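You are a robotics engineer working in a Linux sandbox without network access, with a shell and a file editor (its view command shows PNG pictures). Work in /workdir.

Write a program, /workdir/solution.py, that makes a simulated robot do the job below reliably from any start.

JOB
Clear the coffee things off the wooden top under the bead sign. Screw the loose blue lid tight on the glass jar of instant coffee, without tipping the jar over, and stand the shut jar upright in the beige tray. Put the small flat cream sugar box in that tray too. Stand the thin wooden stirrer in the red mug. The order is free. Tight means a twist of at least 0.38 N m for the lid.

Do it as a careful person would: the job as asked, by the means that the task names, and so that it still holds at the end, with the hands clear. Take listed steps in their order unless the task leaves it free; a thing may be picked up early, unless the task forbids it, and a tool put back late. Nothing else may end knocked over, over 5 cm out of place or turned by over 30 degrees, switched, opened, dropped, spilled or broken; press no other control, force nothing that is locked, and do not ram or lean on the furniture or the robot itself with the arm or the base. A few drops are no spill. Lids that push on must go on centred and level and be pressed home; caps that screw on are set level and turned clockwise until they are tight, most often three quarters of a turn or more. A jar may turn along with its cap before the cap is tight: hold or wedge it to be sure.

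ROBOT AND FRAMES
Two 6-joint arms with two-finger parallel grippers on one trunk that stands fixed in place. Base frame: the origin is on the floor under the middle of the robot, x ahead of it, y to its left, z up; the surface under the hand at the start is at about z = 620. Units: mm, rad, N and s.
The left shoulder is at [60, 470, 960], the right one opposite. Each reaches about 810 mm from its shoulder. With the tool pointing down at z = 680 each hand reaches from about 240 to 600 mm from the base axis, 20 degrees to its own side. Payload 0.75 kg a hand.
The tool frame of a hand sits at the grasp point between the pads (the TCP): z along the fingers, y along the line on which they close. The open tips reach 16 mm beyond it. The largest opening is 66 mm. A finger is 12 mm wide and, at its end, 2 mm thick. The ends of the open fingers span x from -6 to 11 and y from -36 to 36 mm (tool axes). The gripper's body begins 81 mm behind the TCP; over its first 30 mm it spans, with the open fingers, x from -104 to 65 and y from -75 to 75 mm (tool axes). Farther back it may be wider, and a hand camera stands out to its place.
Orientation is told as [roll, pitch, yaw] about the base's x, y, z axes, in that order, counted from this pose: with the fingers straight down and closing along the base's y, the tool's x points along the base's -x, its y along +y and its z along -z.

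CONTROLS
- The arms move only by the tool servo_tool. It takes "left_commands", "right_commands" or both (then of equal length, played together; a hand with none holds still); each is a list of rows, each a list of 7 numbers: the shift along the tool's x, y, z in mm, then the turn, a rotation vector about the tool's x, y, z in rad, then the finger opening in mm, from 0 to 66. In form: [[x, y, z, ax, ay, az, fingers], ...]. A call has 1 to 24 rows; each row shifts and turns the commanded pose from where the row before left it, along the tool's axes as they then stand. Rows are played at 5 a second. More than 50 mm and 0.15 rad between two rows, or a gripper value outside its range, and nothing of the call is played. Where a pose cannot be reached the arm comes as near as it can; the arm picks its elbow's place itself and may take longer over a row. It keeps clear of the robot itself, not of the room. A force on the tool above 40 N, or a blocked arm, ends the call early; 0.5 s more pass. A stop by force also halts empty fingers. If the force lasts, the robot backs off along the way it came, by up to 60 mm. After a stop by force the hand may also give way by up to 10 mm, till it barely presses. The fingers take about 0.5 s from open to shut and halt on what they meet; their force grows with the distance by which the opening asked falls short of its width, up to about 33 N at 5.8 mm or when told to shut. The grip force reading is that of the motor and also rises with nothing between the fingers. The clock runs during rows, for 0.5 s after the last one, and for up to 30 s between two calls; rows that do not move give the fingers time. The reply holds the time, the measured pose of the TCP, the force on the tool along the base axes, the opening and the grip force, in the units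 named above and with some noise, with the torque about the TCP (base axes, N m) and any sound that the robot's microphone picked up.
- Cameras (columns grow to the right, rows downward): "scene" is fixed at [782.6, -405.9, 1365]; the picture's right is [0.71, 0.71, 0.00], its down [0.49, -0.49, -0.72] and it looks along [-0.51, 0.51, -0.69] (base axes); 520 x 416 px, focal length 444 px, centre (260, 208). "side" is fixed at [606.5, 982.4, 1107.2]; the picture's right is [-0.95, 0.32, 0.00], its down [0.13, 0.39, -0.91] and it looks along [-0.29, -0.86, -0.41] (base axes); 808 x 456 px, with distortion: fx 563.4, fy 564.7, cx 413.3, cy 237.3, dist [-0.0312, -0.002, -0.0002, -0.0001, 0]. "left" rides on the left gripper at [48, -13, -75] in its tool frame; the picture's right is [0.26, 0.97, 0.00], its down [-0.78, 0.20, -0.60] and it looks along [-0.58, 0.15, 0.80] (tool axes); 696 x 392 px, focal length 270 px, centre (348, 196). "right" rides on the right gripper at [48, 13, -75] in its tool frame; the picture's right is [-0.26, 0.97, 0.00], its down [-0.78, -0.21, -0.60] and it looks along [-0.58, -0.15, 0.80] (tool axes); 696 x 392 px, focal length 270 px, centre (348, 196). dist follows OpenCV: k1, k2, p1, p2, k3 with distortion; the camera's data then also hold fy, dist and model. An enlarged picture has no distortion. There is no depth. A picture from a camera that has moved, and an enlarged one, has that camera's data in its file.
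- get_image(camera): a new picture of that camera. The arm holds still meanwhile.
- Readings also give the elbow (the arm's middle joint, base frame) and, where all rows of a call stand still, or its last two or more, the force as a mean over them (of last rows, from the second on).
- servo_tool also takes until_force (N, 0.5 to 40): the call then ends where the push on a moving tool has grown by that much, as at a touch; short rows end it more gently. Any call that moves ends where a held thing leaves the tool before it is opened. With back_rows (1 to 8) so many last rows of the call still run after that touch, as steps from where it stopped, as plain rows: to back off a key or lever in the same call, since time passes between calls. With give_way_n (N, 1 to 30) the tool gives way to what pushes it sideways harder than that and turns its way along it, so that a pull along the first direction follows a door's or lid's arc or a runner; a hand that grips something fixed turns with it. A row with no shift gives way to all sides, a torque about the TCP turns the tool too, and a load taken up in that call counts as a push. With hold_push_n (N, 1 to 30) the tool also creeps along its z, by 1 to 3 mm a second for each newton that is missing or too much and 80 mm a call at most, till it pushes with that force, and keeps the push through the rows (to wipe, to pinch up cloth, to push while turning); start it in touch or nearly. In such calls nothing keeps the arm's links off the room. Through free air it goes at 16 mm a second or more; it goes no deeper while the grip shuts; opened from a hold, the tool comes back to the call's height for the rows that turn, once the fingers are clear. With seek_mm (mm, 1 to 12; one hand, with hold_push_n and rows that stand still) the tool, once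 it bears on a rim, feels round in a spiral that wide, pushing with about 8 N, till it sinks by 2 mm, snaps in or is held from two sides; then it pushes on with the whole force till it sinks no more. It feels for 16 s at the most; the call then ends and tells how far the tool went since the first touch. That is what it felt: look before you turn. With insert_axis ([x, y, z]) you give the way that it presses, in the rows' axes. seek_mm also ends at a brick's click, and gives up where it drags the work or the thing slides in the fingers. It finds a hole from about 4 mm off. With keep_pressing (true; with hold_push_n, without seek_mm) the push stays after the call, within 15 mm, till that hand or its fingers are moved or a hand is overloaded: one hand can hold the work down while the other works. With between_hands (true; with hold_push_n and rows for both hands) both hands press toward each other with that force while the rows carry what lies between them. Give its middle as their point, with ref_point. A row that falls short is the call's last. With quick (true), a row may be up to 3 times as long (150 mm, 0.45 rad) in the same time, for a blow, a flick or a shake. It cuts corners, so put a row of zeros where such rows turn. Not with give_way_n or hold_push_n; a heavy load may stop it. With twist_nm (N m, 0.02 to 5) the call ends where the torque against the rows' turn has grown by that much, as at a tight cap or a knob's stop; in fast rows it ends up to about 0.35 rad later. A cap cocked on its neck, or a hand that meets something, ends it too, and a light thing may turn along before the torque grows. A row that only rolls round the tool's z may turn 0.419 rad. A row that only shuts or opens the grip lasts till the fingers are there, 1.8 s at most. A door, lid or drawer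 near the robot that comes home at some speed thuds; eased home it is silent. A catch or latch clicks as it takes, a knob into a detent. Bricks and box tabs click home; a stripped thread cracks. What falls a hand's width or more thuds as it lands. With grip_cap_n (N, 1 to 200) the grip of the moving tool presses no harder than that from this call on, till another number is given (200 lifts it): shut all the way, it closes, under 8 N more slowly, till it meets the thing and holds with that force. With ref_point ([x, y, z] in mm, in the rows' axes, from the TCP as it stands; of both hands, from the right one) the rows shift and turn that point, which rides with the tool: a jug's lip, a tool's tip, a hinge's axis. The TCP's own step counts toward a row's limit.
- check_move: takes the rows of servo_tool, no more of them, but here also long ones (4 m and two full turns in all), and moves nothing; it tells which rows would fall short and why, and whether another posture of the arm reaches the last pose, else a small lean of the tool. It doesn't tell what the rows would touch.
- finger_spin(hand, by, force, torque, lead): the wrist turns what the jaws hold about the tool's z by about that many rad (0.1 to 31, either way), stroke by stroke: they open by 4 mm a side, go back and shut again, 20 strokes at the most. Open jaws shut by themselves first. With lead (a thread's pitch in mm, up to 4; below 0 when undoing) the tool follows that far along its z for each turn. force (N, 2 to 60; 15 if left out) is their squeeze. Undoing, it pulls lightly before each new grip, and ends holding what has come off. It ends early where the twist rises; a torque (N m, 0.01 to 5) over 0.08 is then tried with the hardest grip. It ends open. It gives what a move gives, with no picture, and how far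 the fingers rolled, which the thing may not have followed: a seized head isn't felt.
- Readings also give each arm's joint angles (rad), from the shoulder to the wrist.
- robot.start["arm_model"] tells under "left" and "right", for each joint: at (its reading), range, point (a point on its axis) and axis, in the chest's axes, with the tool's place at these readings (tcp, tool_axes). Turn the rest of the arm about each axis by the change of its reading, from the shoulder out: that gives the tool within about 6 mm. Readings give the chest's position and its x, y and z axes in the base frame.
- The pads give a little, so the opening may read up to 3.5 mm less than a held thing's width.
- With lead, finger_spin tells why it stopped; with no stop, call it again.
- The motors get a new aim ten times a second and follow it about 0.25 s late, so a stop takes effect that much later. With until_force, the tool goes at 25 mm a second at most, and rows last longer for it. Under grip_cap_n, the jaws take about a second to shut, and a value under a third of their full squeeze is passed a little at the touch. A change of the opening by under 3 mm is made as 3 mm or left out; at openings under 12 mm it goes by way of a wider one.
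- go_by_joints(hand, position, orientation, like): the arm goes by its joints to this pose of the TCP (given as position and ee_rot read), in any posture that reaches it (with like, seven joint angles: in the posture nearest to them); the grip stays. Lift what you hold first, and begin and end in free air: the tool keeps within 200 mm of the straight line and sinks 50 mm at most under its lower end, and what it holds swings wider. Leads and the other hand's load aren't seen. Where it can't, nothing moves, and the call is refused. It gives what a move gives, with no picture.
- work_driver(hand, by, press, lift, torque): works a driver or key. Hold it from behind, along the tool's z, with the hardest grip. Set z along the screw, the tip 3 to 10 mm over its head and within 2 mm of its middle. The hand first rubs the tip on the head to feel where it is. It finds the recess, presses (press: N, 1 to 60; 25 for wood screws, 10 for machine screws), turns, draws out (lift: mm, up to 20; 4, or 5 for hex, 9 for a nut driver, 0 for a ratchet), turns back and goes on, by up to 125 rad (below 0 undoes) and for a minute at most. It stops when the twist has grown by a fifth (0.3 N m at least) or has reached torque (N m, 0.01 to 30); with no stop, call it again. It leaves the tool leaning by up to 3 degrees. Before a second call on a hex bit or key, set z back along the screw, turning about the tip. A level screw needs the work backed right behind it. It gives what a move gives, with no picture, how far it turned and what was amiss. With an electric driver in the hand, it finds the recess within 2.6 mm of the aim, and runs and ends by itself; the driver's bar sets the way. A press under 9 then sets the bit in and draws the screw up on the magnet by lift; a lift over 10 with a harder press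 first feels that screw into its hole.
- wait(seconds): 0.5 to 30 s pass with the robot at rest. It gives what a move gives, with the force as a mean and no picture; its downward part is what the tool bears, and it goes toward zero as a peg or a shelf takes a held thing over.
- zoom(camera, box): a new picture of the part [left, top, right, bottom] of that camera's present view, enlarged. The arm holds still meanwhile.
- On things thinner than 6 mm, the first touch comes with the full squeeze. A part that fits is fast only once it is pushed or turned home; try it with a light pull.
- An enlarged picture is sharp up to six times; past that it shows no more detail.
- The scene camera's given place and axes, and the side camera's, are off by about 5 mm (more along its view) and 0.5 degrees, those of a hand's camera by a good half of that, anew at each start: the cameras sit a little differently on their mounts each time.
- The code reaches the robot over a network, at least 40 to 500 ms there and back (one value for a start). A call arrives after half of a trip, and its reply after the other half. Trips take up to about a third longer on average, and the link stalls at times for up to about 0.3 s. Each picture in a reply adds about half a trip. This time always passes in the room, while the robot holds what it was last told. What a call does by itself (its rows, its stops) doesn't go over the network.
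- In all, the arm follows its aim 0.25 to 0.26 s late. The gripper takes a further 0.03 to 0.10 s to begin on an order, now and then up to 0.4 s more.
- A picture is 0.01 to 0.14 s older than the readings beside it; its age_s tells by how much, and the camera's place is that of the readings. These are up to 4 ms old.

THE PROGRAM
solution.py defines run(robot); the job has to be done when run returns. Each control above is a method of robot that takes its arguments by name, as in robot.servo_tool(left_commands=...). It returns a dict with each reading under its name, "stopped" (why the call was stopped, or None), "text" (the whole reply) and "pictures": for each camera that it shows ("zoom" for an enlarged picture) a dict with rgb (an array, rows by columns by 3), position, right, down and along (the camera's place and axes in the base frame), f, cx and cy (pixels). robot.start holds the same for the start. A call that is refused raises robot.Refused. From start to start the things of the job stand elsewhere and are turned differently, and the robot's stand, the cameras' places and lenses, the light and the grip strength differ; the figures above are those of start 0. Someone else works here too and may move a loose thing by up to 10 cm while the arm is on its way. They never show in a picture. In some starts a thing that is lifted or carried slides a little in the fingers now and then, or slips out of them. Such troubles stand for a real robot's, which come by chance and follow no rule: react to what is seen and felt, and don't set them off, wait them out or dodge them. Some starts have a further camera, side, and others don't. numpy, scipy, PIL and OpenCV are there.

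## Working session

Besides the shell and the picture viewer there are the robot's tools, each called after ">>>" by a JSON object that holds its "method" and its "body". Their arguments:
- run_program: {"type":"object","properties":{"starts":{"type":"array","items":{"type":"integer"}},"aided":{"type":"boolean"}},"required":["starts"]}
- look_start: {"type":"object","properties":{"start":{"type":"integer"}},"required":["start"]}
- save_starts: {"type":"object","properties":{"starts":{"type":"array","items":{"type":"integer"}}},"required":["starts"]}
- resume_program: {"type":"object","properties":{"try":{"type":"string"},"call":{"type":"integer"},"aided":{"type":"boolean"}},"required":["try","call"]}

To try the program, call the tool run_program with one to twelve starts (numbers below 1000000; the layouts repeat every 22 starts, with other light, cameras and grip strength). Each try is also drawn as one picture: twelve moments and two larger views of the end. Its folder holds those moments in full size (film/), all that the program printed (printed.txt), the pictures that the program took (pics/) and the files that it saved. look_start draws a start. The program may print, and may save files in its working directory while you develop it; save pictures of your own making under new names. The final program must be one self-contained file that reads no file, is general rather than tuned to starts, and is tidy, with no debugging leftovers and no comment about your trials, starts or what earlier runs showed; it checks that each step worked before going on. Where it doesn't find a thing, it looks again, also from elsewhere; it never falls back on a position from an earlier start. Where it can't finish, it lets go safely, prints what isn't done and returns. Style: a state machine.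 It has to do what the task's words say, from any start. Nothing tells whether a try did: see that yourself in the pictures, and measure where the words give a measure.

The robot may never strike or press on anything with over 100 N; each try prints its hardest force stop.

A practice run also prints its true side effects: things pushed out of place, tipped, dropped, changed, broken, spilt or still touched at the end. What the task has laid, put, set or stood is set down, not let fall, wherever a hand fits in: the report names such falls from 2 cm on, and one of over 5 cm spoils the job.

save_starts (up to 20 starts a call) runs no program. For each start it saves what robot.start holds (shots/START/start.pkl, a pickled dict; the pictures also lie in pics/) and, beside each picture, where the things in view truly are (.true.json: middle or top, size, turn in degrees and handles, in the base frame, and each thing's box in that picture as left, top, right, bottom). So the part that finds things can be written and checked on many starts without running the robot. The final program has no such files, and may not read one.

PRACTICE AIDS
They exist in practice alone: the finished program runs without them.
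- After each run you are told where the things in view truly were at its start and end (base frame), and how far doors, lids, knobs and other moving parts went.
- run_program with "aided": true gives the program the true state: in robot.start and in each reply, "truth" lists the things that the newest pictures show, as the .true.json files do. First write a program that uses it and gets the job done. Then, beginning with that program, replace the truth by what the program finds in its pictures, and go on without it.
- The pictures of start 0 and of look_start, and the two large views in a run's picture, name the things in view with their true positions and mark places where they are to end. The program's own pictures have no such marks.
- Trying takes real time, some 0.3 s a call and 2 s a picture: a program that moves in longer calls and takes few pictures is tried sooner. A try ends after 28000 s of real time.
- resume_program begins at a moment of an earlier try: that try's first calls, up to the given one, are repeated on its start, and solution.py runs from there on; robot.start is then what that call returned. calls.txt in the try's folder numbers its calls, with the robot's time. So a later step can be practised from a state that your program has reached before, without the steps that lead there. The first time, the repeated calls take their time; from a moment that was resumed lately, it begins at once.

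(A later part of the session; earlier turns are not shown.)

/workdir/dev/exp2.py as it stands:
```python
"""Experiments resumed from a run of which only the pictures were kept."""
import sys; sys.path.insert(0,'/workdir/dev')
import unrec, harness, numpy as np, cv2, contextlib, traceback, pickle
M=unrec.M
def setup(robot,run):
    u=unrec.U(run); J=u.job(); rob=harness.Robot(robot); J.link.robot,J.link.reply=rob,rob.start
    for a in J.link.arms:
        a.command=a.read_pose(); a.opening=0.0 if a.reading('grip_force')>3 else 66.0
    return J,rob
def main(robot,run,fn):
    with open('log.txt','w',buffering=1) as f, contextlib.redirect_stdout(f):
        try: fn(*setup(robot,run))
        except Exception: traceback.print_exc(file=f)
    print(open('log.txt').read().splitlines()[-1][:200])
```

```bash
cd /workdir; sed -n 2p runs/060_start81/log.txt | cut -c300-2000; cat src/40_plans.py
```

```text
: 6.1 / left_joint angles: [0.557, 1.019, 0.0, 1.541, -3.054, 0.314, 3.014] / left_elbow: [303.1, 317.9, 1066.1] / left hand out of reach, appr []

# ------------------------------------------------------------------------------------------------------- plans

HIGH = 880.0                        # above this height the hands are clear of all things
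MARGINS = (24.0, 12.0, 10.0, 4.0)   # clearances to plan with, the safest first; the last two allow high lifts
LEANS = (0.0, 0.2, 0.35, 0.5, 0.6, 0.7, 0.85, 1.0)
LIFTS = ((18, 34, 58, 85), (120, 190, 260))
SWINGS = sorted(np.arange(-7, 8) * 0.38, key=abs)
FURNITURE = [Thing("robot's bench", (140, 700), 0.0, 212.0, x=38), Thing("drawers", (100, 900), 0.0, 275.0, x=875),
             Thing("coffee machine", (150, 150), 0.0, 285.0, x=710, y=-530)]
SPOTS = np.mgrid[305:530:15, -40:330:15].reshape(2, -1).T        # where things may be put down for a while

# Balls that cover the hand, as x, y, z and radius in the tool's axes; for a finger, y counts from its pad.
PALM = np.array([[0, y, -98, 18] for y in (-58, -30, 0, 30, 58)]
                + [[50, -10, -85, 18], [50, 10, -85, 18], [28, 0, -108, 22], [-45, 0, -106, 25], [-82, 0, -108, 26],
                   [0, 0, -140, 42], [0, 0, -200, 40]], float)
FINGER = np.array([[0, 2, 11, 5], [0, 4, -4, 10], [0, 6, -28, 16], [0, 8, -58, 21]], float)


def way_in(chain, thing, stance):
    """The stances that lead to a grasp: from high up to two close views, and on to the thing.

    Round things nearly fill the open fingers, which therefore come down beside them and slide over them.
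    """
    beside = shifted(stance, -22 * chain.forward_of(stance))
    view = shifted(beside, -85 * chain.pose_of(stance)[1][:, 2])
    gate = raised(view, max(0.0, HIGH - view[2]))
    if thing.is_round:
        return [gate, view, raised(beside, 32), beside, stance]
    return [gate, view, raised(stance, 25), raised(stance, 18), stance]


def way_to_wedge(chain, jar):
    """The stances in which the nearly level fingers come in astride the jar's neck, just above its shoulder."""
    stance = np.array([jar.x, jar.y, jar.foot, 1.35, 0.0])
    return [shifted(stance, UP * height - short * chain.forward_of(stance))
            for short, height in ((135, 250), (80, 200), (50, 141), (0, 141))]


def middle_grasps(thing, leans=LEANS):
    return [np.array([thing.x, thing.y, thing.foot + thing.grip.height, lean, swing])
            for lean in leans for swing in SWINGS]


def box_grasps(chain, box, by_edge=False):
    """Stances for the box, the best first.  Far off it may be taken askew, by its near part or across its length."""
    ranked = set()
    turns = ((0, 0, 0), (0, 0.28, 0.4), (0, 0.52, 0.9), (1, 0, 1.2), (1, 0.12, 1.8), (0, 0.68, 2.0))
    for (across, askew, cost), sign, end, lean in itertools.product(turns, (1, -1), (0, np.pi), LEANS):
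        facing = box.yaw + across * np.pi / 2 + end
        for short in (0, 11, box.half[across] - 2) if by_edge else (0, 11):
            pinch = box.base + UP * box.grip.height - short * heading(facing)
            swing = wrap(facing + sign * askew - chain.azimuth(pinch))
            ranked.add((cost + lean + (short / 18) ** 2, *pinch, lean, swing))
    return np.array(sorted(ranked))[:, 1:]


def tippings(chain, lid):
    """Stances for a fallen lid, each with the lean to which the hand has to tip it for it to roll upright."""
    if not lid.tilt:
        return [(stance, after) for lean, after in ((1.0, 0.0), (0.0, 1.0)) for stance in middle_grasps(lid, [lean])]
    pinch = lid.top - lid.grip.height * lid.axes[:, 2]
    return [(np.array([*pinch, lean, wrap(lid.yaw + end - chain.azimuth(pinch))]), lean + tipping)
            for lean in LEANS for end, tipping in ((0, 0.35), (np.pi, -0.35)) if -0.2 < lean + tipping < 1.1]


@dataclass
class Transfer:
    """A plan to take a thing in one stance, lift it, and leave it in another stance."""
    arm: Arm
    thing: Thing
    pick: np.ndarray
    lift: float
    place: np.ndarray
    target: Thing

    def legs(self):
        """The ways on which the thing is carried.  From one to the next, high up, the arm goes by its joints."""
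        level = self.pick[2] + self.lift
        up, down = [self.pick, raised(self.pick, self.lift)], [raised(self.place, level - self.place[2]), self.place]
        return [up, down] if level > HIGH else [up + down]


class Rolling(Transfer):
    """A plan to take the fallen lid, tip it with the hand and roll it on over its edge, till it is upright."""

    def roll(self):
        """The stances in which the lid, swivelling between the pads, rolls on the table to its place."""
        tipping, pinch = self.place[3] - self.pick[3], self.thing.grip.height
        way = -np.sign(tipping) * self.arm.chain.forward_of(self.place)
        stances = []
        for angle in np.linspace(self.thing.tilt + abs(tipping), 2.9, 14):
            corner, depth = (0, pinch) if angle < np.pi / 2 else (LID.height, pinch - LID.height)
            ahead, up = rot_z(-angle)[:2, :2] @ [-LID.radius, depth]
            pads = at_height(self.place, self.target.foot + up) + (ahead + corner - 42) * way
            swing = self.place[4] + self.arm.chain.azimuth(self.place) - self.arm.chain.azimuth(pads)
            stances.append(np.array([*pads, self.place[3], swing]))
        return stances

    def legs(self):
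        roll = self.roll()
        return [[self.pick, raised(self.pick, self.lift), raised(roll[0], self.pick[2] + self.lift - roll[0][2]),
                 roll[0], roll[-1]]]


@dataclass
class Capping:
    """A plan to take the lid in this stance and screw it on the jar."""
    pick: np.ndarray


@dataclass
class Tightening:
    """A plan to take the lid on the jar in this stance, wedge the jar and turn the lid tight."""
    pick: np.ndarray


class Room:
    """The things that are in the way, and the moves that clear them by a margin."""

    def __init__(self, things, margin):
        self.things, self.margin = list(things), margin

    def without(self, *things):
        return Room([other for other in self.things if other.name not in {thing.name for thing in things}], self.margin)

    def changed(self, thing):
        return Room([*self.without(thing).things, thing], self.margin)

    def sideways(self, points):
        """For each thing: how far points lie beside it, and the height of its top."""
        return ((thing.beside(points), thing.top[2] + thing.radius * np.sin(thing.tilt))
                for thing in self.things + FURNITURE)

    def has_space(self, thing):
        """Whether a thing can stand at its place, which is in the tray if its foot is."""
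        in_tray = any(other.name == TRAY.name and other.outside(thing.base) < 0 for other in self.things)
        return (in_tray == (thing.foot == TRAY_FLOOR)
                and all(out > thing.size + self.margin for out, _ in self.without(thing).sideways(thing.base)))

    def admits(self, arm, stances, opening=OPEN):
        """Whether the arm can pass through these stances."""
        path, q = [], np.zeros(6)
        for stance in between(stances, 30):
            pose = arm.chain.pose_of(stance)
            q = arm.chain.inverse(pose, q)
            if not arm.chain.allows(pose, q, self.margin / 2):
                return False
            path.append((pose, q))
        fingers = FINGER + [0, opening / 2, 0, 0]
        hand = np.vstack([PALM, fingers, fingers * [1, -1, 1, 1]])
        balls = []
        for (position, axes), q in path:
            elbow, wrist = arm.chain.links(q)[1][2:4]
            balls.append(np.vstack([position + hand[:, :3] @ axes.T, wrist + np.outer([0.2, 0.45], elbow - wrist)]))
        balls, radii = np.array(balls), np.r_[hand[:, 3], 38, 38]
        return all((np.hypot(out, np.maximum(balls[..., 2] - top, 0)) > radii + self.margin).all()
                   for out, top in self.sideways(balls))

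    def can_grasp(self, arm, thing, stance):
        way = way_in(arm.chain, thing, stance)
        return all(self.without(thing).admits(arm, part, thing.grip.opening) for part in (way[-1:], way))

    def grasps(self, arm, thing, lean):
        """The stances with this lean in which the arm can take or leave a thing by its middle."""
        return (stance for stance in middle_grasps(thing, [lean]) if self.can_grasp(arm, thing, stance))

    def least_lift(self, thing, end):
        """By how much a thing has to be lifted to clear what lies on the straight way to end."""
        crossed = [top for out, top in self.without(thing).sideways(np.linspace(thing.base, end[:3], 60))
                   if out.min() < thing.size + max(self.margin, 10)]
        return max([thing.foot, *crossed]) - thing.foot + 12

    def can_do(self, plan):
        first, *others = plan.legs()
        return all(self.without(plan.thing).admits(plan.arm, leg, plan.thing.grip.opening)
                   for leg in [way_in(plan.arm.chain, plan.thing, plan.pick) + first, *others])

    def transfer(self, arm, thing, stances, targets):
        """A plan that takes a thing in the first possible of the stances to the first possible target, or None.

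        Low ways come first, so that what slips out does not fall far.
        """
        picks = {}
        for stance in stances:
            if len(picks.get(stance[3], ())) < 2 and self.can_grasp(arm, thing, stance):
                picks.setdefault(stance[3], []).append(stance)
        leans = sorted(picks, key=lambda lean: arm.chain.strain(picks[lean][0])) if thing.is_round else picks
        for lifts, lean, target in itertools.product(LIFTS if self.margin < MARGINS[1] else LIFTS[:1], leans, targets):
            enough = [lift for lift in lifts if lift >= self.least_lift(thing, target.base)]
            places = self.grasps(arm, target, lean) if enough else ()
            for lift, place, pick in itertools.product(enough, places, picks[lean]):
                plan = Transfer(arm, thing, pick, lift, place, target)
                if self.can_do(plan):
                    return plan
        return None

    def spots(self, thing, near):
        """The thing at each free spot of the table, the closest to near first."""
        placed = (thing.at(point, foot=TABLE) for point in sorted(SPOTS, key=lambda point: apart(point, near)))
        return [other for other in placed if self.has_space(other)]

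    def spots_in(self, tray, thing, side):
        """The thing at each free spot in the tray, beginning at the end that lies toward side."""
        best = tray.base + 58 * heading(tray.yaw) * np.sign(heading(tray.yaw) @ side)
        points = tray.base + np.mgrid[-84:85:14, -42:43:14, 0:1].reshape(3, -1).T @ rot_z(tray.yaw).T
        placed = (thing.at(point, foot=TRAY_FLOOR) for point in sorted(points, key=lambda point: apart(point, best)))
        return [other for other in placed if self.has_space(other)]


class Planner:
    """Chooses how to do each part of the job, from where the things are.  Each choice is None if there is no way."""
    BENCH = (365.0, 95.0)               # about here both hands can best work on the jar
    YARD = (320.0, -40.0)               # and here the right hand can best roll the lid over

    def __init__(self, link, things, margin):
        self.left, self.right = link.arms
        self.things, self.room = things, Room(things.values(), margin)

    def is_handy(self, thing):
        """Whether the upright left hand has room to work above a thing."""
        return apart(thing.base, self.left.chain.shoulder) < 545 - self.room.margin / 2

    def box_to_tray(self):
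        box = self.things[BOX.name]
        spots = self.room.spots_in(self.things[TRAY.name], box, heading(-np.pi / 3))
        return self.room.transfer(self.left, box, box_grasps(self.left.chain, box), spots)

    def box_relay(self):
        """Brings the box, if need be by its very edge, to where the left hand can take it with ease."""
        box = self.things[BOX.name]
        spots = [replace(spot, radius=box.radius) for spot in self.room.spots(replace(box, radius=16), self.BENCH)
                 if self.is_handy(spot) and apart(box.base, self.BENCH) > apart(spot.base, self.BENCH) + 25]
        plans = (self.room.transfer(arm, box, box_grasps(arm.chain, box, by_edge), spots)
                 for by_edge in (False, True) for arm in (self.left, self.right))
        return next(filter(None, plans), None)

    def suits_capping(self, jar, margin):
        """Whether the left hand can turn a lid on the jar at this place while the right one wedges it."""
        way = way_to_wedge(self.right.chain, jar)
        shoulder_angle = self.right.chain.inverse(self.right.chain.pose_of(way[-1]))[1]
        return (jar.foot == TABLE and apart(jar.base, self.left.chain.shoulder) < 540 - margin
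                and shoulder_angle < 1.11 - margin / 800
                and Room(self.room.things, margin).without(JAR, LID).admits(self.right, way))

    def lid_grasp(self, room=None, lid=None):
        """The stance in which the left hand takes the lid upright."""
        lid, room = lid or self.things[LID.name], room or self.room
        return next((room.without(JAR) if lid.foot > TRAY_FLOOR else room).grasps(self.left, lid, 0.0), None)

    def lid_relay(self, room=None):
        """Brings the lid to where the left hand can take it upright."""
        lid, room = self.things[LID.name], room or self.room
        spots = [spot for spot in room.spots(lid, lid.base) if self.is_handy(spot)
                 and apart(spot.base, lid.base) > 10 and self.lid_grasp(room, spot) is not None]
        plans = [room.transfer(arm, lid, middle_grasps(lid), spots) for arm in (self.left, self.right)]
        return min(filter(None, plans), key=lambda plan: plan.lift / 100 + plan.pick[3], default=None)

    def lid_over(self):
        """Rolls the fallen lid upright, or else brings it nearer to where the right hand has room for that."""
        lid = self.things.get(UPTURNED_LID.name) or self.things[LID_ON_EDGE.name]
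        spots = [LID.at(spot.base) for spot in self.room.spots(replace(lid, radius=45), lid.base)]
        room = self.room.without(lid)
        for arm, (pick, lean) in ((arm, way) for arm in (self.right, self.left) for way in tippings(arm.chain, lid)):
            for spot in spots[::3] if room.can_grasp(arm, lid, pick) else ():
                lift = max(40, self.room.least_lift(lid, spot.base) + 25)
                for place in room.grasps(arm, spot, lean) if lift < 100 else ():
                    plan = Rolling(arm, lid, pick, lift, place, spot)
                    if room.can_do(plan):
                        return plan
        spots = [spot for spot in self.room.spots(lid, self.YARD)
                 if not lid.tilt and apart(spot.base, self.YARD) < apart(lid.base, self.YARD) - 25]
        plans = (self.room.transfer(arm, lid, middle_grasps(lid), spots) for arm in (self.right, self.left))
        return next(filter(None, plans), None)

    def jar_shift(self):
        """Brings the jar to where it can be capped and does not block the lid."""
        jar = self.things[JAR.name]
        spots = [spot for spot in self.room.spots(jar, self.BENCH) if self.suits_capping(spot, self.room.margin)]
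        arms = sorted((self.left, self.right), key=lambda arm: apart(jar.base, arm.chain.shoulder))
        for spot in spots:
            plan = next(filter(None, (self.room.transfer(arm, jar, middle_grasps(jar), [spot]) for arm in arms)), None)
            room = self.room.changed(spot)
            if plan and (LID.name not in self.things or self.lid_grasp(room) is not None or self.lid_relay(room)):
                return plan
        return None

    def lid_to_jar(self):
        """The next step toward a tight lid."""
        jar = self.things[JAR.name]
        if not self.suits_capping(jar, self.room.margin / 2 - 3):
            return self.jar_shift()
        if LID.name not in self.things:
            swing = self.right.chain.azimuth(jar.base) - self.left.chain.azimuth(jar.base) - 0.65
            return Tightening(np.array([jar.x, jar.y, jar.foot + jar.grip.height, 0.0, swing]))
        pick = self.lid_grasp()
        return Capping(pick) if pick is not None else self.lid_relay() or self.jar_shift()

    def jar_to_tray(self):
        """Holds the jar deep, so that its lid stays between the fingers should it slide down on the tray's wall."""
        jar = replace(self.things[JAR.name], grip=replace(SHUT_JAR.grip, height=143))
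        spots = self.room.spots_in(self.things[TRAY.name], jar, heading(2 * np.pi / 3))
        return self.room.transfer(self.left, jar, middle_grasps(jar), spots)

    def jar_upright(self):
        """Lifts the fallen jar by its lid, so that it swings upright between the pads, and stands it close by."""
        jar, body, room = self.things[JAR.name], self.things[FALLEN_BODY.name], self.room.without(FALLEN_BODY)
        spots = room.spots_in(self.things[TRAY.name], SHUT_JAR, UP) + room.spots(SHUT_JAR, body.base)
        spots.sort(key=lambda spot: apart(spot.base, body.base))
        pinch = (jar.base + jar.top) / 2
        for lean, arm, facing in itertools.product(LEANS[:6], (self.left, self.right), (jar.yaw + np.pi, jar.yaw)):
            pick = np.array([*pinch, lean, wrap(facing - arm.chain.azimuth(pinch))])
            if not room.without(TRAY).can_grasp(arm, jar, pick):
                continue
            for spot in spots[:20]:
                for place in room.grasps(arm, spot, lean):
                    plan = Transfer(arm, jar, pick, 840 - pinch[2], place, spot)
                    if room.without(TRAY).can_do(plan):
                        return plan
        return None

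    def stirrer_to_mug(self):
        """Takes the stirrer by one end and tips the hand till the other end hangs into the mug."""
        stirrer, mug = self.things[STIRRER.name], self.things[MUG.name]
        for tipping, arm, lean, end in itertools.product((1.45, 1.3, 1.15), (self.right, self.left),
                                                         (-0.35, -0.15, 0.0, 0.2), (0, np.pi)):
            pinch = stirrer.base + 52 * heading(stirrer.yaw + end) + UP * stirrer.grip.height
            pick = np.array([*pinch, lean, wrap(stirrer.yaw + end - arm.chain.azimuth(pinch))])
            for swing in SWINGS if self.room.can_grasp(arm, stirrer, pick) else ():
                place = np.array([mug.x, mug.y, MUG_FLOOR + 4 + 117 * np.sin(tipping), lean + tipping, swing])
                place = shifted(place, 72 * np.cos(tipping) * arm.chain.forward_of(place))
                plan = Transfer(arm, stirrer, pick, 300, place, stirrer.at(mug.base, foot=MUG_FLOOR))
                if self.room.can_do(plan):
                    return plan
        return None
```

```bash
cd /workdir; cat src/50_skills.py src/60_job.py
```

```text
# ------------------------------------------------------------------------------------------------------ skills

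REST = {"left": np.array([300, 400, 960, 0.45, -0.97]), "right": np.array([330, -330, 960, 0.45, 0.85])}
TIGHT = 0.58                        # N m; the twist to reach, well over the 0.38 asked for


def taken_along(chain, stance, before, after):
    """The stance for a thing that stands a little differently than was thought."""
    turn = after.yaw - before.yaw
    pads = after.base + rot_z(turn) @ (stance[:3] - before.base)
    return np.array([*pads, stance[3], stance[4] + turn + chain.azimuth(stance) - chain.azimuth(pads)])


def turned(pose, centre, angle):
    """A pose after a turn about the upright through centre."""
    return centre + rot_z(angle) @ (pose[0] - centre), rot_z(angle) @ pose[1]


class Hands:
    """What the hands can do with the things as these were last seen.  A skill that fails raises Setback."""

    def __init__(self, link):
        self.link, self.things = link, {}
        self.left, self.right = link.arms
        self.borne = None               # the plan that would put back what a hand has lifted

    def watch(self, *held):
        """Makes sure that the bigger things still stand where they were seen."""
        shots = [arm.shoot() for arm in self.link.arms]
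        for name in {JAR.name, MUG.name, TRAY.name} - {thing.name for thing in held}:
            print("   watch", name, np.round(shares(is_wood, shots, core(self.things[name], np.array([0.2, 0.8]) * min(self.things[name].height, 95), 9)), 2), end="")  # DEV
            if has_gone(self.things[name], shots):
                raise Setback(f"the {name} has been moved")

    @staticmethod
    def look_at(thing, shots, span, ways=None):
        quality, seen = refine(thing, shots, span, ways)
        print(f"   look {thing.name} q {quality:.2f} d {(seen.base - thing.base).round(1)} yaw {seen.yaw - thing.yaw:.3f}")  # DEV
        if quality < (0.28 if thing.look.line else 0.4):
            raise Setback(f"the {thing.name} is not where it was expected")
        return seen

    @staticmethod
    def holds(arm, thing):
        return thing.grip.widths[0] < arm.width() < thing.grip.widths[1]

    def take(self, arm, thing, stance):
        """Grasps a thing after a close look at it; gives the thing as seen and the stance as taken."""
        gate, view = way_in(arm.chain, thing, stance)[:2]
        arm.opening = thing.grip.opening
        arm.go(gate)
        self.watch()
        arm.move(view, rest=1)
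        seen = self.look_at(thing, [arm.shoot()], 12)
        stance = taken_along(arm.chain, stance, thing, seen)
        hover, entry = way_in(arm.chain, seen, stance)[2:4]
        arm.move(hover, step=20, rest=1)
        if abs((self.look_at(seen, [arm.shoot()], 8).base - seen.base) @ arm.pose()[1][:, 1]) > 4:
            raise Setback(f"the {thing.name} has been moved")
        arm.move(entry, step=12)
        arm.settle(arm.chain.pose_of(entry))
        arm.move(stance, step=5, free=False)
        print("   at grasp", (arm.stance() - stance).round(2), arm.reading("force"))  # DEV
        arm.grip(0, thing.grip.force)
        print("   width", arm.width(), arm.reading("grip_force"))  # DEV
        if not self.holds(arm, thing):
            raise Setback(f"the fingers missed the {thing.name}")
        return seen, stance

    def lift(self, arm, thing, level):
        """Lifts what the hand holds, and pulls harder as long as friction keeps it below that level."""
        arm.load = -thing.grip.weight
        goal = raised(arm.stance(), level - arm.stance()[2])
        arm.move(goal, step=8 if thing.grip.weight else 25)
        for _ in range(4):
            short = level - arm.stance()[2]
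            if short > 4:
                arm.press([arm.chain.pose_of(goal)] * 2, arm.load - min(short / 2, 4))
        print("   lifted", (arm.stance() - goal).round(1), arm.load, arm.reading("force"))  # DEV
        if not self.holds(arm, thing):
            raise Setback(f"the {thing.name} slipped out of the fingers")
        if level - arm.stance()[2] > 10:
            raise Setback(f"the {thing.name} could not be lifted")

    @staticmethod
    def sag(arm, thing):
        """How far a round thing has slid down in the fingers, if the camera shows that clearly."""
        if not thing.is_round:
            return 0.0
        shot, pads = arm.shoot(), arm.stance()[:3]
        foot = pads[2] - thing.grip.height
        guesses = (thing.at(pads, foot=foot - slid) for slid in (0, 9, 18))
        quality, seen = best_fit(refine(guess, [shot], 6, in_space(guess, shot)) for guess in guesses)
        print(f"   sag {foot - seen.foot:.1f} q {quality:.2f}")  # DEV
        return max(0.0, foot - seen.foot) if quality > 0.8 else 0.0

    def bring(self, plan):
        """Lifts what the hand holds and takes it to above its place, higher by as much as it has slid."""
        level = plan.pick[2] + plan.lift
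        self.lift(plan.arm, plan.thing, level)
        sag = self.sag(plan.arm, plan.thing)
        if sag > 4:
            level += sag
            self.lift(plan.arm, plan.thing, level)
        above = raised(plan.place, level - plan.place[2])
        if level > HIGH:
            plan.arm.go(above)
        else:
            plan.arm.move(above, step=20)
        if not self.holds(plan.arm, plan.thing):
            raise Setback(f"the {plan.thing.name} slipped out of the fingers")

    def set_down(self, arm, thing, stance):
        stance = raised(stance, self.sag(arm, thing))
        arm.load = -thing.grip.weight
        arm.move(raised(stance, 10), step=18)
        arm.settle(arm.chain.pose_of(raised(stance, 10)), tolerance=2.5, tries=2)
        arm.load = 0.0
        arm.move(raised(stance, 1 if thing.height < 20 else -1), step=3, rest=1, free=False)
        print("   set down", (arm.stance() - stance).round(2), arm.reading("force"))  # DEV

    @staticmethod
    def back_off(arm):
        """Lets go and draws the hand back along its fingers.

        The loose lid nearly fills the open fingers, which therefore slide off it first.  What jams in them even so
        and comes along is set down anew.
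        """
        stance = arm.stance()
        snug = arm.width() > LID.grip.widths[0] and arm.opening == 0 and stance[2] < TRAY_FLOOR + 40
        for slide in (22 * snug, -22, 22, -22):
            beside = shifted(stance, UP * abs(slide) / 7 - slide * arm.chain.forward_of(stance))
            arm.grip(min(arm.width() + 12, OPEN))
            arm.move(beside, shifted(beside, -45 * arm.pose()[1][:, 2]), step=10, free=False)
            if arm.grip(min(arm.opening, 50)) < 55:
                return
            print("   JAMMED")  # DEV
            arm.grip(0)
            arm.move(raised(stance, 8), stance, step=6, rest=1, free=False)
        raise Setback("the fingers do not come free")

    def withdraw(self, arm):
        """Lets go, lifts the hand and sends it to its rest."""
        arm.load = 0.0
        if arm.stance()[2] < HIGH - 10:
            self.back_off(arm)
            arm.move(raised(arm.stance(), max(0.0, HIGH - arm.stance()[2])))
        arm.go(REST[arm.side])
        if arm.opening < OPEN:
            arm.grip(OPEN)

    def transfer(self, plan):
        seen, pick = self.take(plan.arm, plan.thing, plan.pick)
        self.borne = plan if seen.tilt else Transfer(plan.arm, seen, pick, plan.lift, pick, seen)
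        self.bring(plan)
        self.watch(plan.thing)
        if isinstance(plan, Rolling):
            self.borne = None
            self.roll(plan.arm, plan.roll())
        else:
            self.set_down(plan.arm, plan.thing, plan.place)
            self.watch(plan.thing)
            self.borne = None
        self.withdraw(plan.arm)

    def let_go(self):
        """Puts back what is still held, and brings both hands to rest."""
        plan, self.borne = self.borne, None
        if plan:
            plan.arm.grip(0, plan.thing.grip.force)
        if plan and self.holds(plan.arm, plan.thing):
            self.bring(plan)
            self.set_down(plan.arm, plan.thing, plan.place)
        for arm in (self.right, self.left):
            self.withdraw(arm)

    # The lid

    @staticmethod
    def roll(arm, stances):
        """Presses the tipped lid lightly on the table and rolls it over."""
        arm.move(raised(stances[0], 8), step=15)
        arm.settle(arm.chain.pose_of(raised(stances[0], 8)), tolerance=1.5, tries=3)
        arm.move(*(raised(stance, -5) for stance in stances), step=4, rest=2, free=False)

    def cap(self, plan):
        """Takes the lid, hooks it over the jar's rim and runs it down the thread."""
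        arm, jar, lid = self.left, self.things[JAR.name], self.things[LID.name]
        jar = self.measure_jar(arm, jar) if lid.foot <= TRAY_FLOOR else jar
        lid, pick = self.take(arm, lid, plan.pick)
        self.borne = Transfer(arm, lid, pick, 830 - pick[2], pick, lid)
        self.lift(arm, lid, 830)
        arm.move(np.array([jar.x, jar.y, 830, 0, 2.65]), step=25, rest=1)
        self.watch()
        hold = self.measure_hold(arm)
        self.hook(arm, jar, hold)
        self.watch()
        self.borne = None
        self.run_down(arm, hold)
        self.withdraw(arm)

    def measure_jar(self, arm, jar):
        """The jar as close looks at its rim from two sides show it."""
        shots = []
        for swing in (0.0, 1.6):
            view = np.array([jar.x, jar.y, HIGH, 0, swing])
            arm.go(shifted(view, -22 * arm.chain.forward_of(view)))
            shots.append(arm.shoot())
        return self.look_at(jar, shots, 12)

    def measure_hold(self, arm):
        """The middle of the held lid's mouth, in the tool's axes."""
        shot = arm.shoot()
        position, axes = arm.pose()
        mouth = position + (PAD + LID.grip.height) * axes[:, 2]
        lid = LID.at(mouth, foot=mouth[2])
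        lid = self.look_at(lid, [shot], 9, in_space(lid, shot))
        print("   hold", (axes.T @ (lid.base - position)).round(1))  # DEV
        if np.linalg.norm(lid.base - mouth) > 7:
            raise Setback("the lid has slid in the fingers")
        return axes.T @ (lid.base - position)

    @staticmethod
    def hook(arm, jar, hold):
        """Dips one edge of the lid beside the rim, draws it against the neck and levels the lid over the neck."""
        outward = heading(arm.chain.azimuth(jar.base))
        upright = arm.chain.pose_of(arm.stance() * [1, 1, 1, 0, 1])[1]

        def pose(tilt, aside, depth):
            axes = from_rotvec(-tilt * outward) @ upright
            mouth = jar.top + aside * np.cross(UP, outward) + UP * (30 * np.sin(tilt) - depth)
            return mouth - axes @ hold, axes

        arm.line(pose(0.25, 7, -3), step=12)
        arm.settle(pose(0.25, 7, -3))
        dip = [(0.25, 7, depth) for depth in (0, 3, 5)]
        draw = [(0.25, aside, 5) for aside in np.linspace(7, -4, 6)]
        flatten = [(0.25 * (1 - part), -4, 5 + 2 * part) for part in np.linspace(0, 1, 8)]
        arm.follow([pose(*step) for step in dip + draw + flatten], free=False)
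        arm.follow([pose(0, *step) for step in ((-2, 8), (0, 10), (0, 13), (0, 16), (0, 19))], rest=1, free=False)
        position, axes = arm.pose()
        depth = jar.top[2] - (position + axes @ hold)[2]
        print("   hooked depth %.1f" % depth, (position - pose(0, 0, 19)[0]).round(1), arm.reading("force"))  # DEV
        if depth < 15:
            raise Setback("the lid did not go over the neck")

    @staticmethod
    def run_down(arm, hold):
        """Presses the lid down and turns it till the jar turns along."""
        start = arm.pose()
        centre = start[0] + start[1] @ hold
        arm.press([start] * 3, (5, 10, 15))
        print("   pressed", (arm.pose()[0] - start[0]).round(1), arm.reading("force"))  # DEV
        poses = [turned((start[0] - UP * min(3.0, 0.64 * angle), start[1]), centre, -angle)
                 for angle in np.linspace(0.1, 4.7, 40)]
        stopped = arm.press(poses, 15)
        print("   run down", (arm.pose()[0] - poses[-1][0]).round(1), arm.reading("force"), arm.reading("ft_torque"), (arm.joints() - arm.chain.inverse(poses[-1]) - arm.lead).round(3))  # DEV
        if stopped:
            raise Setback(f"the left arm was stopped: {stopped}")
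        arm.press([poses[-1]] * 2, (7, 0))

    def tighten(self, plan):
        """Holds the lid, wedges the jar with the other hand and turns the lid till the twist says that it is tight."""
        gate, near, _, _ = way_to_wedge(self.right.chain, self.things[JAR.name])
        self.right.go(gate)
        jar, pick = self.take(self.left, self.things[JAR.name], plan.pick)
        try:
            self.straddle(jar)
            self.twist(jar, pick)
        finally:
            self.left.press([self.left.pose()], 0)
            self.right.load, stance = 0.0, self.right.stance()
            self.right.move(shifted(stance, -45 * self.right.chain.forward_of(stance)), step=6, free=False)
            self.right.move(near, gate, step=20)
        self.withdraw(self.right)
        self.withdraw(self.left)

    def straddle(self, jar):
        """Brings the right hand's open fingers astride the jar's neck."""
        arm = self.right
        _, near, entry, astride = way_to_wedge(arm.chain, jar)
        forward = arm.chain.forward_of(astride)
        arm.move(near, entry, step=15, rest=1)
        across = np.cross(UP, forward)
        astride = shifted(astride, across * (across @ (self.look_at(jar, [arm.shoot()], 6, SHIFTS).base - jar.base)))
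        close = shifted(astride, -30 * forward)
        arm.move(close, step=7)
        arm.settle(arm.chain.pose_of(close))
        arm.move(astride, step=5, free=False)
        print("   astride", (arm.stance() - astride).round(1), arm.reading("force"))  # DEV
        if apart(arm.stance(), astride) > 5:
            raise Setback("the fingers did not get astride the jar")

    def twist(self, jar, pick):
        """Wedges the right hand's fingers down on the jar's shoulder and turns the lid till it has stopped thrice."""
        left, right, stops = self.left, self.right, 0
        while stops < 3:
            if pick[4] - left.stance()[4] > (0.95 if stops else 0.7):
                raise Setback("the lid is not tight yet")
            start = left.pose()
            turn = [turned(start, jar.base, -0.02 * row) for row in range(1, 11 if stops else 25)]
            stopped = (left.press([start] * 3, (6, 12, 18)) or right.press([right.pose()] * 2, (4, 8))
                       or right.press([right.pose()] * 2, (10, 12), rest=1))
            print("   wedged", right.stance()[2].round(1), right.reading("force"), stopped)  # DEV
            if not stopped and abs(right.stance()[2] - jar.foot - 138) > 7:
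                raise Setback("the fingers do not bear on the jar's shoulder")
            stopped = stopped or left.press(turn, 18, twist_nm=TIGHT)
            print("   twist %.3f" % (pick[4] - left.stance()[4]), left.reading("ft_torque"), (stopped or "")[:50])  # DEV
            if stopped and "torque" not in stopped:
                raise Setback(f"tightening was stopped: {stopped}")
            stops = stops + 1 if stopped else 0


# ----------------------------------------------------------------------------------------------- state machine

MAX_DEV = 5  # DEV
class Job:
    """The state machine.  Each state is a method that returns the next state, or None at the end."""
    TRIES = 12                          # for each kind of step
    SETBACKS = 25                       # in all

    def __init__(self, robot):
        self.link = Link(robot)
        self.hands = Hands(self.link)
        self.things = {}
        self.top = None                 # the cells of the wooden top, known once the arms are calibrated
        self.tight = False
        self.set_down = set()           # the things that were last let go at rest, not in a slip
        self.plan = None
        self.tries = Counter()

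    def run(self):
        state = self.calibrate
        while state:
            try:
                state = state()
            except Setback as setback:
                print(f"Setback: {setback}.")
                self.tries[Setback] += 1
                if self.tries[Setback] > MAX_DEV: return  # DEV
                state = self.recover if self.tries[Setback] <= self.SETBACKS else self.give_up

    def photograph(self, views):
        shots = []
        for number, view in enumerate(views):
            for arm in self.link.arms:
                if number == 0:
                    arm.jump(view_pose(arm, view))
                arm.line(view_pose(arm, view), rest=1)
            shots += [arm.shoot() for arm in self.link.arms]
        return shots

    def recognise(self, shots):
        """Finds the things in the shots and tells whether it found them all."""
        free = self.top.copy()
        tray, mug = locate(TRAY, shots, free), locate(MUG, shots, free)
        found = [tray, mug, mug and find_handle(mug, shots), *self.jar_and_lid(shots, free, tray),
                 locate(BOX, shots, free, tray)]
        if mug and holds_stirrer(mug, shots):
            found.append(STIRRER.at(mug.base, foot=MUG_FLOOR))
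        else:
            found.append(tray and locate(STIRRER, shots, free & (tray.outside(GRID) > 35) & (GRID[..., 0] < 715)))
        self.things = self.hands.things = {thing.name: thing for thing in found if thing}
        return all(found)

    def jar_and_lid(self, shots, free, tray):
        """The shut jar, upright or fallen, or else the open jar and its lid."""
        before = free.copy()
        jar = locate(JAR, shots, free, tray)
        lid = jar and find_lid_on(jar, shots)
        if lid and jar.foot + 130 < lid.foot < jar.foot + 149:
            return [SHUT_JAR.at(lid.base, foot=jar.foot)]
        if self.tight:
            free |= before
            return find_fallen(shots, free, tray)
        return [jar and by_its_rim(jar, shots), lid or find_lid(shots, free, tray)]

    def is_stowed(self, thing, foot):
        return thing.name in self.set_down and thing.name in self.things and self.things[thing.name].foot == foot

    def undone(self):
        """The parts of the job that the last look did not show to be done."""
        parts = {"screw the lid tight": self.tight,
                 "stand the jar in the tray": self.is_stowed(JAR, TRAY_FLOOR),
                 "put the sugar box in the tray": self.is_stowed(BOX, TRAY_FLOOR),
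                 "stand the stirrer in the mug": self.is_stowed(STIRRER, MUG_FLOOR)}
        return [part for part, done in parts.items() if not done]

    def choices(self):
        """The kinds of step that are due, each with a margin to plan it with, the most welcome first."""
        things = self.things
        if not {JAR.name, MUG.name, TRAY.name} <= set(things):
            return
        box_due = BOX.name in things and not self.is_stowed(BOX, TRAY_FLOOR)
        shut = things[JAR.name].height == SHUT_JAR.height
        if things[JAR.name].tilt:
            yield from itertools.product([Planner.jar_upright], MARGINS)
        if {UPTURNED_LID.name, LID_ON_EDGE.name} & set(things):
            yield from itertools.product([Planner.lid_over], MARGINS)
        if box_due:
            yield from itertools.product([Planner.box_to_tray], MARGINS[:2])
        if not (shut and self.tight) and (shut or LID.name in things):
            yield from itertools.product([Planner.lid_to_jar], MARGINS)
        elif shut and not self.is_stowed(JAR, TRAY_FLOOR):
            yield from itertools.product([Planner.jar_to_tray], MARGINS)
        if box_due:
            yield from itertools.product([Planner.box_relay, Planner.box_to_tray], MARGINS)
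        if STIRRER.name in things and things[STIRRER.name].foot != MUG_FLOOR:
            yield from itertools.product([Planner.stirrer_to_mug], MARGINS)

    # The states

    def calibrate(self):
        shots = self.photograph(VIEWS)
        for arm in self.link.arms:
            learn_look(arm.eye, [shot for shot in shots if shot.eye is arm.eye])
        if Calibration(self.link.arms, shots).apply() < 0.6:
            raise Setback("the pictures do not fit together")
        self.top = find_top(shots)
        return self.decide if self.recognise(shots) else self.survey

    def survey(self):
        """Looks at the top again, and from further places as long as a thing is missing."""
        shots = []
        for views in (VIEWS[:4], VIEWS[4:]):
            shots += self.photograph(views)
            if self.recognise(shots):
                break
        return self.decide

    def decide(self):
        for arm in self.link.arms:
            arm.go(REST[arm.side])
        for step, margin in self.choices():
            self.plan = self.tries[step] < self.TRIES and step(Planner(self.link, self.things, margin))
            if self.plan:
                print("STEP", self.link.reply["time_s"], step.__name__, margin, type(self.plan).__name__, self.plan.pick.round(2), *([self.plan.arm.side, self.plan.thing.name, self.plan.lift, self.plan.place.round(2)] if isinstance(self.plan, Transfer) else []))  # DEV
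                self.tries[step] += 1
                return {Capping: self.cap, Tightening: self.tighten}.get(type(self.plan), self.transfer)
        return self.finish

    def transfer(self):
        self.set_down.discard(self.plan.thing.name)
        self.hands.transfer(self.plan)
        self.set_down.add(self.plan.thing.name)
        return self.survey

    def cap(self):
        self.tight = False
        self.hands.cap(self.plan)
        return self.survey

    def tighten(self):
        self.hands.tighten(self.plan)
        self.tight = True
        return self.survey

    def recover(self):
        self.hands.let_go()
        return self.calibrate if self.top is None else self.survey

    def give_up(self):
        with contextlib.suppress(Setback):
            self.hands.let_go()
        return self.finish

    def finish(self):
        undone = self.undone()
        print("Not done: " + "; ".join(undone) + "." if undone else "The job is done.")


def run(robot):
    Job(robot).run()
```

```bash
cd /workdir; ls runs/060_start81; cat dev/e_flip.py; tail -8 runs/060_start81/calls.txt | cut -c1-400; grep -rhoi "[a-z ]*out of reach[^/\"]\{0,200\}" runs/0[3-6]*/log.txt runs/0[3-6]*/calls.txt 2>/dev/null | sort | uniq -c | sort -rn | head
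```

```text
calls.txt
film
film.png
log.txt
printed.txt
rec00.pkl
solution.py
"""resume 059_start81 call 328: the carry that needs a wrist flip"""
import exp2, numpy as np
M=exp2.M
def fn(J,rob):
    arm=J.link.left; arm.opening=0.0
    def show(t): print(t,arm.stance().round(2),arm.joints().round(2),J.link.reply['time_s'],J.link.reply['stopped'],'|',J.link.reply['text'][:330].replace('\n',' / '),[(k,v['centre']) for k,v in rob.truth.items() if k=='finished work tray'])
    show('start')
    arm.move(np.array([350,125,663.5,.85,-1.52]),step=20); show('carry')
    arm.play([],rest=3); show('rest')
    arm.play([],rest=10); show('rest')
    print('end')
def run(robot): exp2.main(robot,'059_start81',fn)
324 457.9 s servo_tool
325 459.4 s servo_tool
326 462.3 s servo_tool
327 463.5 s servo_tool
328 464.6 s servo_tool
329 466.7 s servo_tool
330 468.0 s servo_tool
331 470.7 s servo_tool
      1  left hand out of reach, appr []
```

```bash
cd /workdir; cat dev/exp2.py
```

```text
"""Experiments resumed from a run of which only the pictures were kept."""
import sys; sys.path.insert(0,'/workdir/dev')
import unrec, harness, numpy as np, cv2, contextlib, traceback, pickle
M=unrec.M
def setup(robot,run):
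    u=unrec.U(run); J=u.job(); rob=harness.Robot(robot); J.link.robot,J.link.reply=rob,rob.start
    for a in J.link.arms:
        a.command=a.read_pose(); a.opening=0.0 if a.reading('grip_force')>3 else 66.0
    return J,rob
def main(robot,run,fn):
    with open('log.txt','w',buffering=1) as f, contextlib.redirect_stdout(f):
        try: fn(*setup(robot,run))
        except Exception: traceback.print_exc(file=f)
    print(open('log.txt').read().splitlines()[-1][:200])
```

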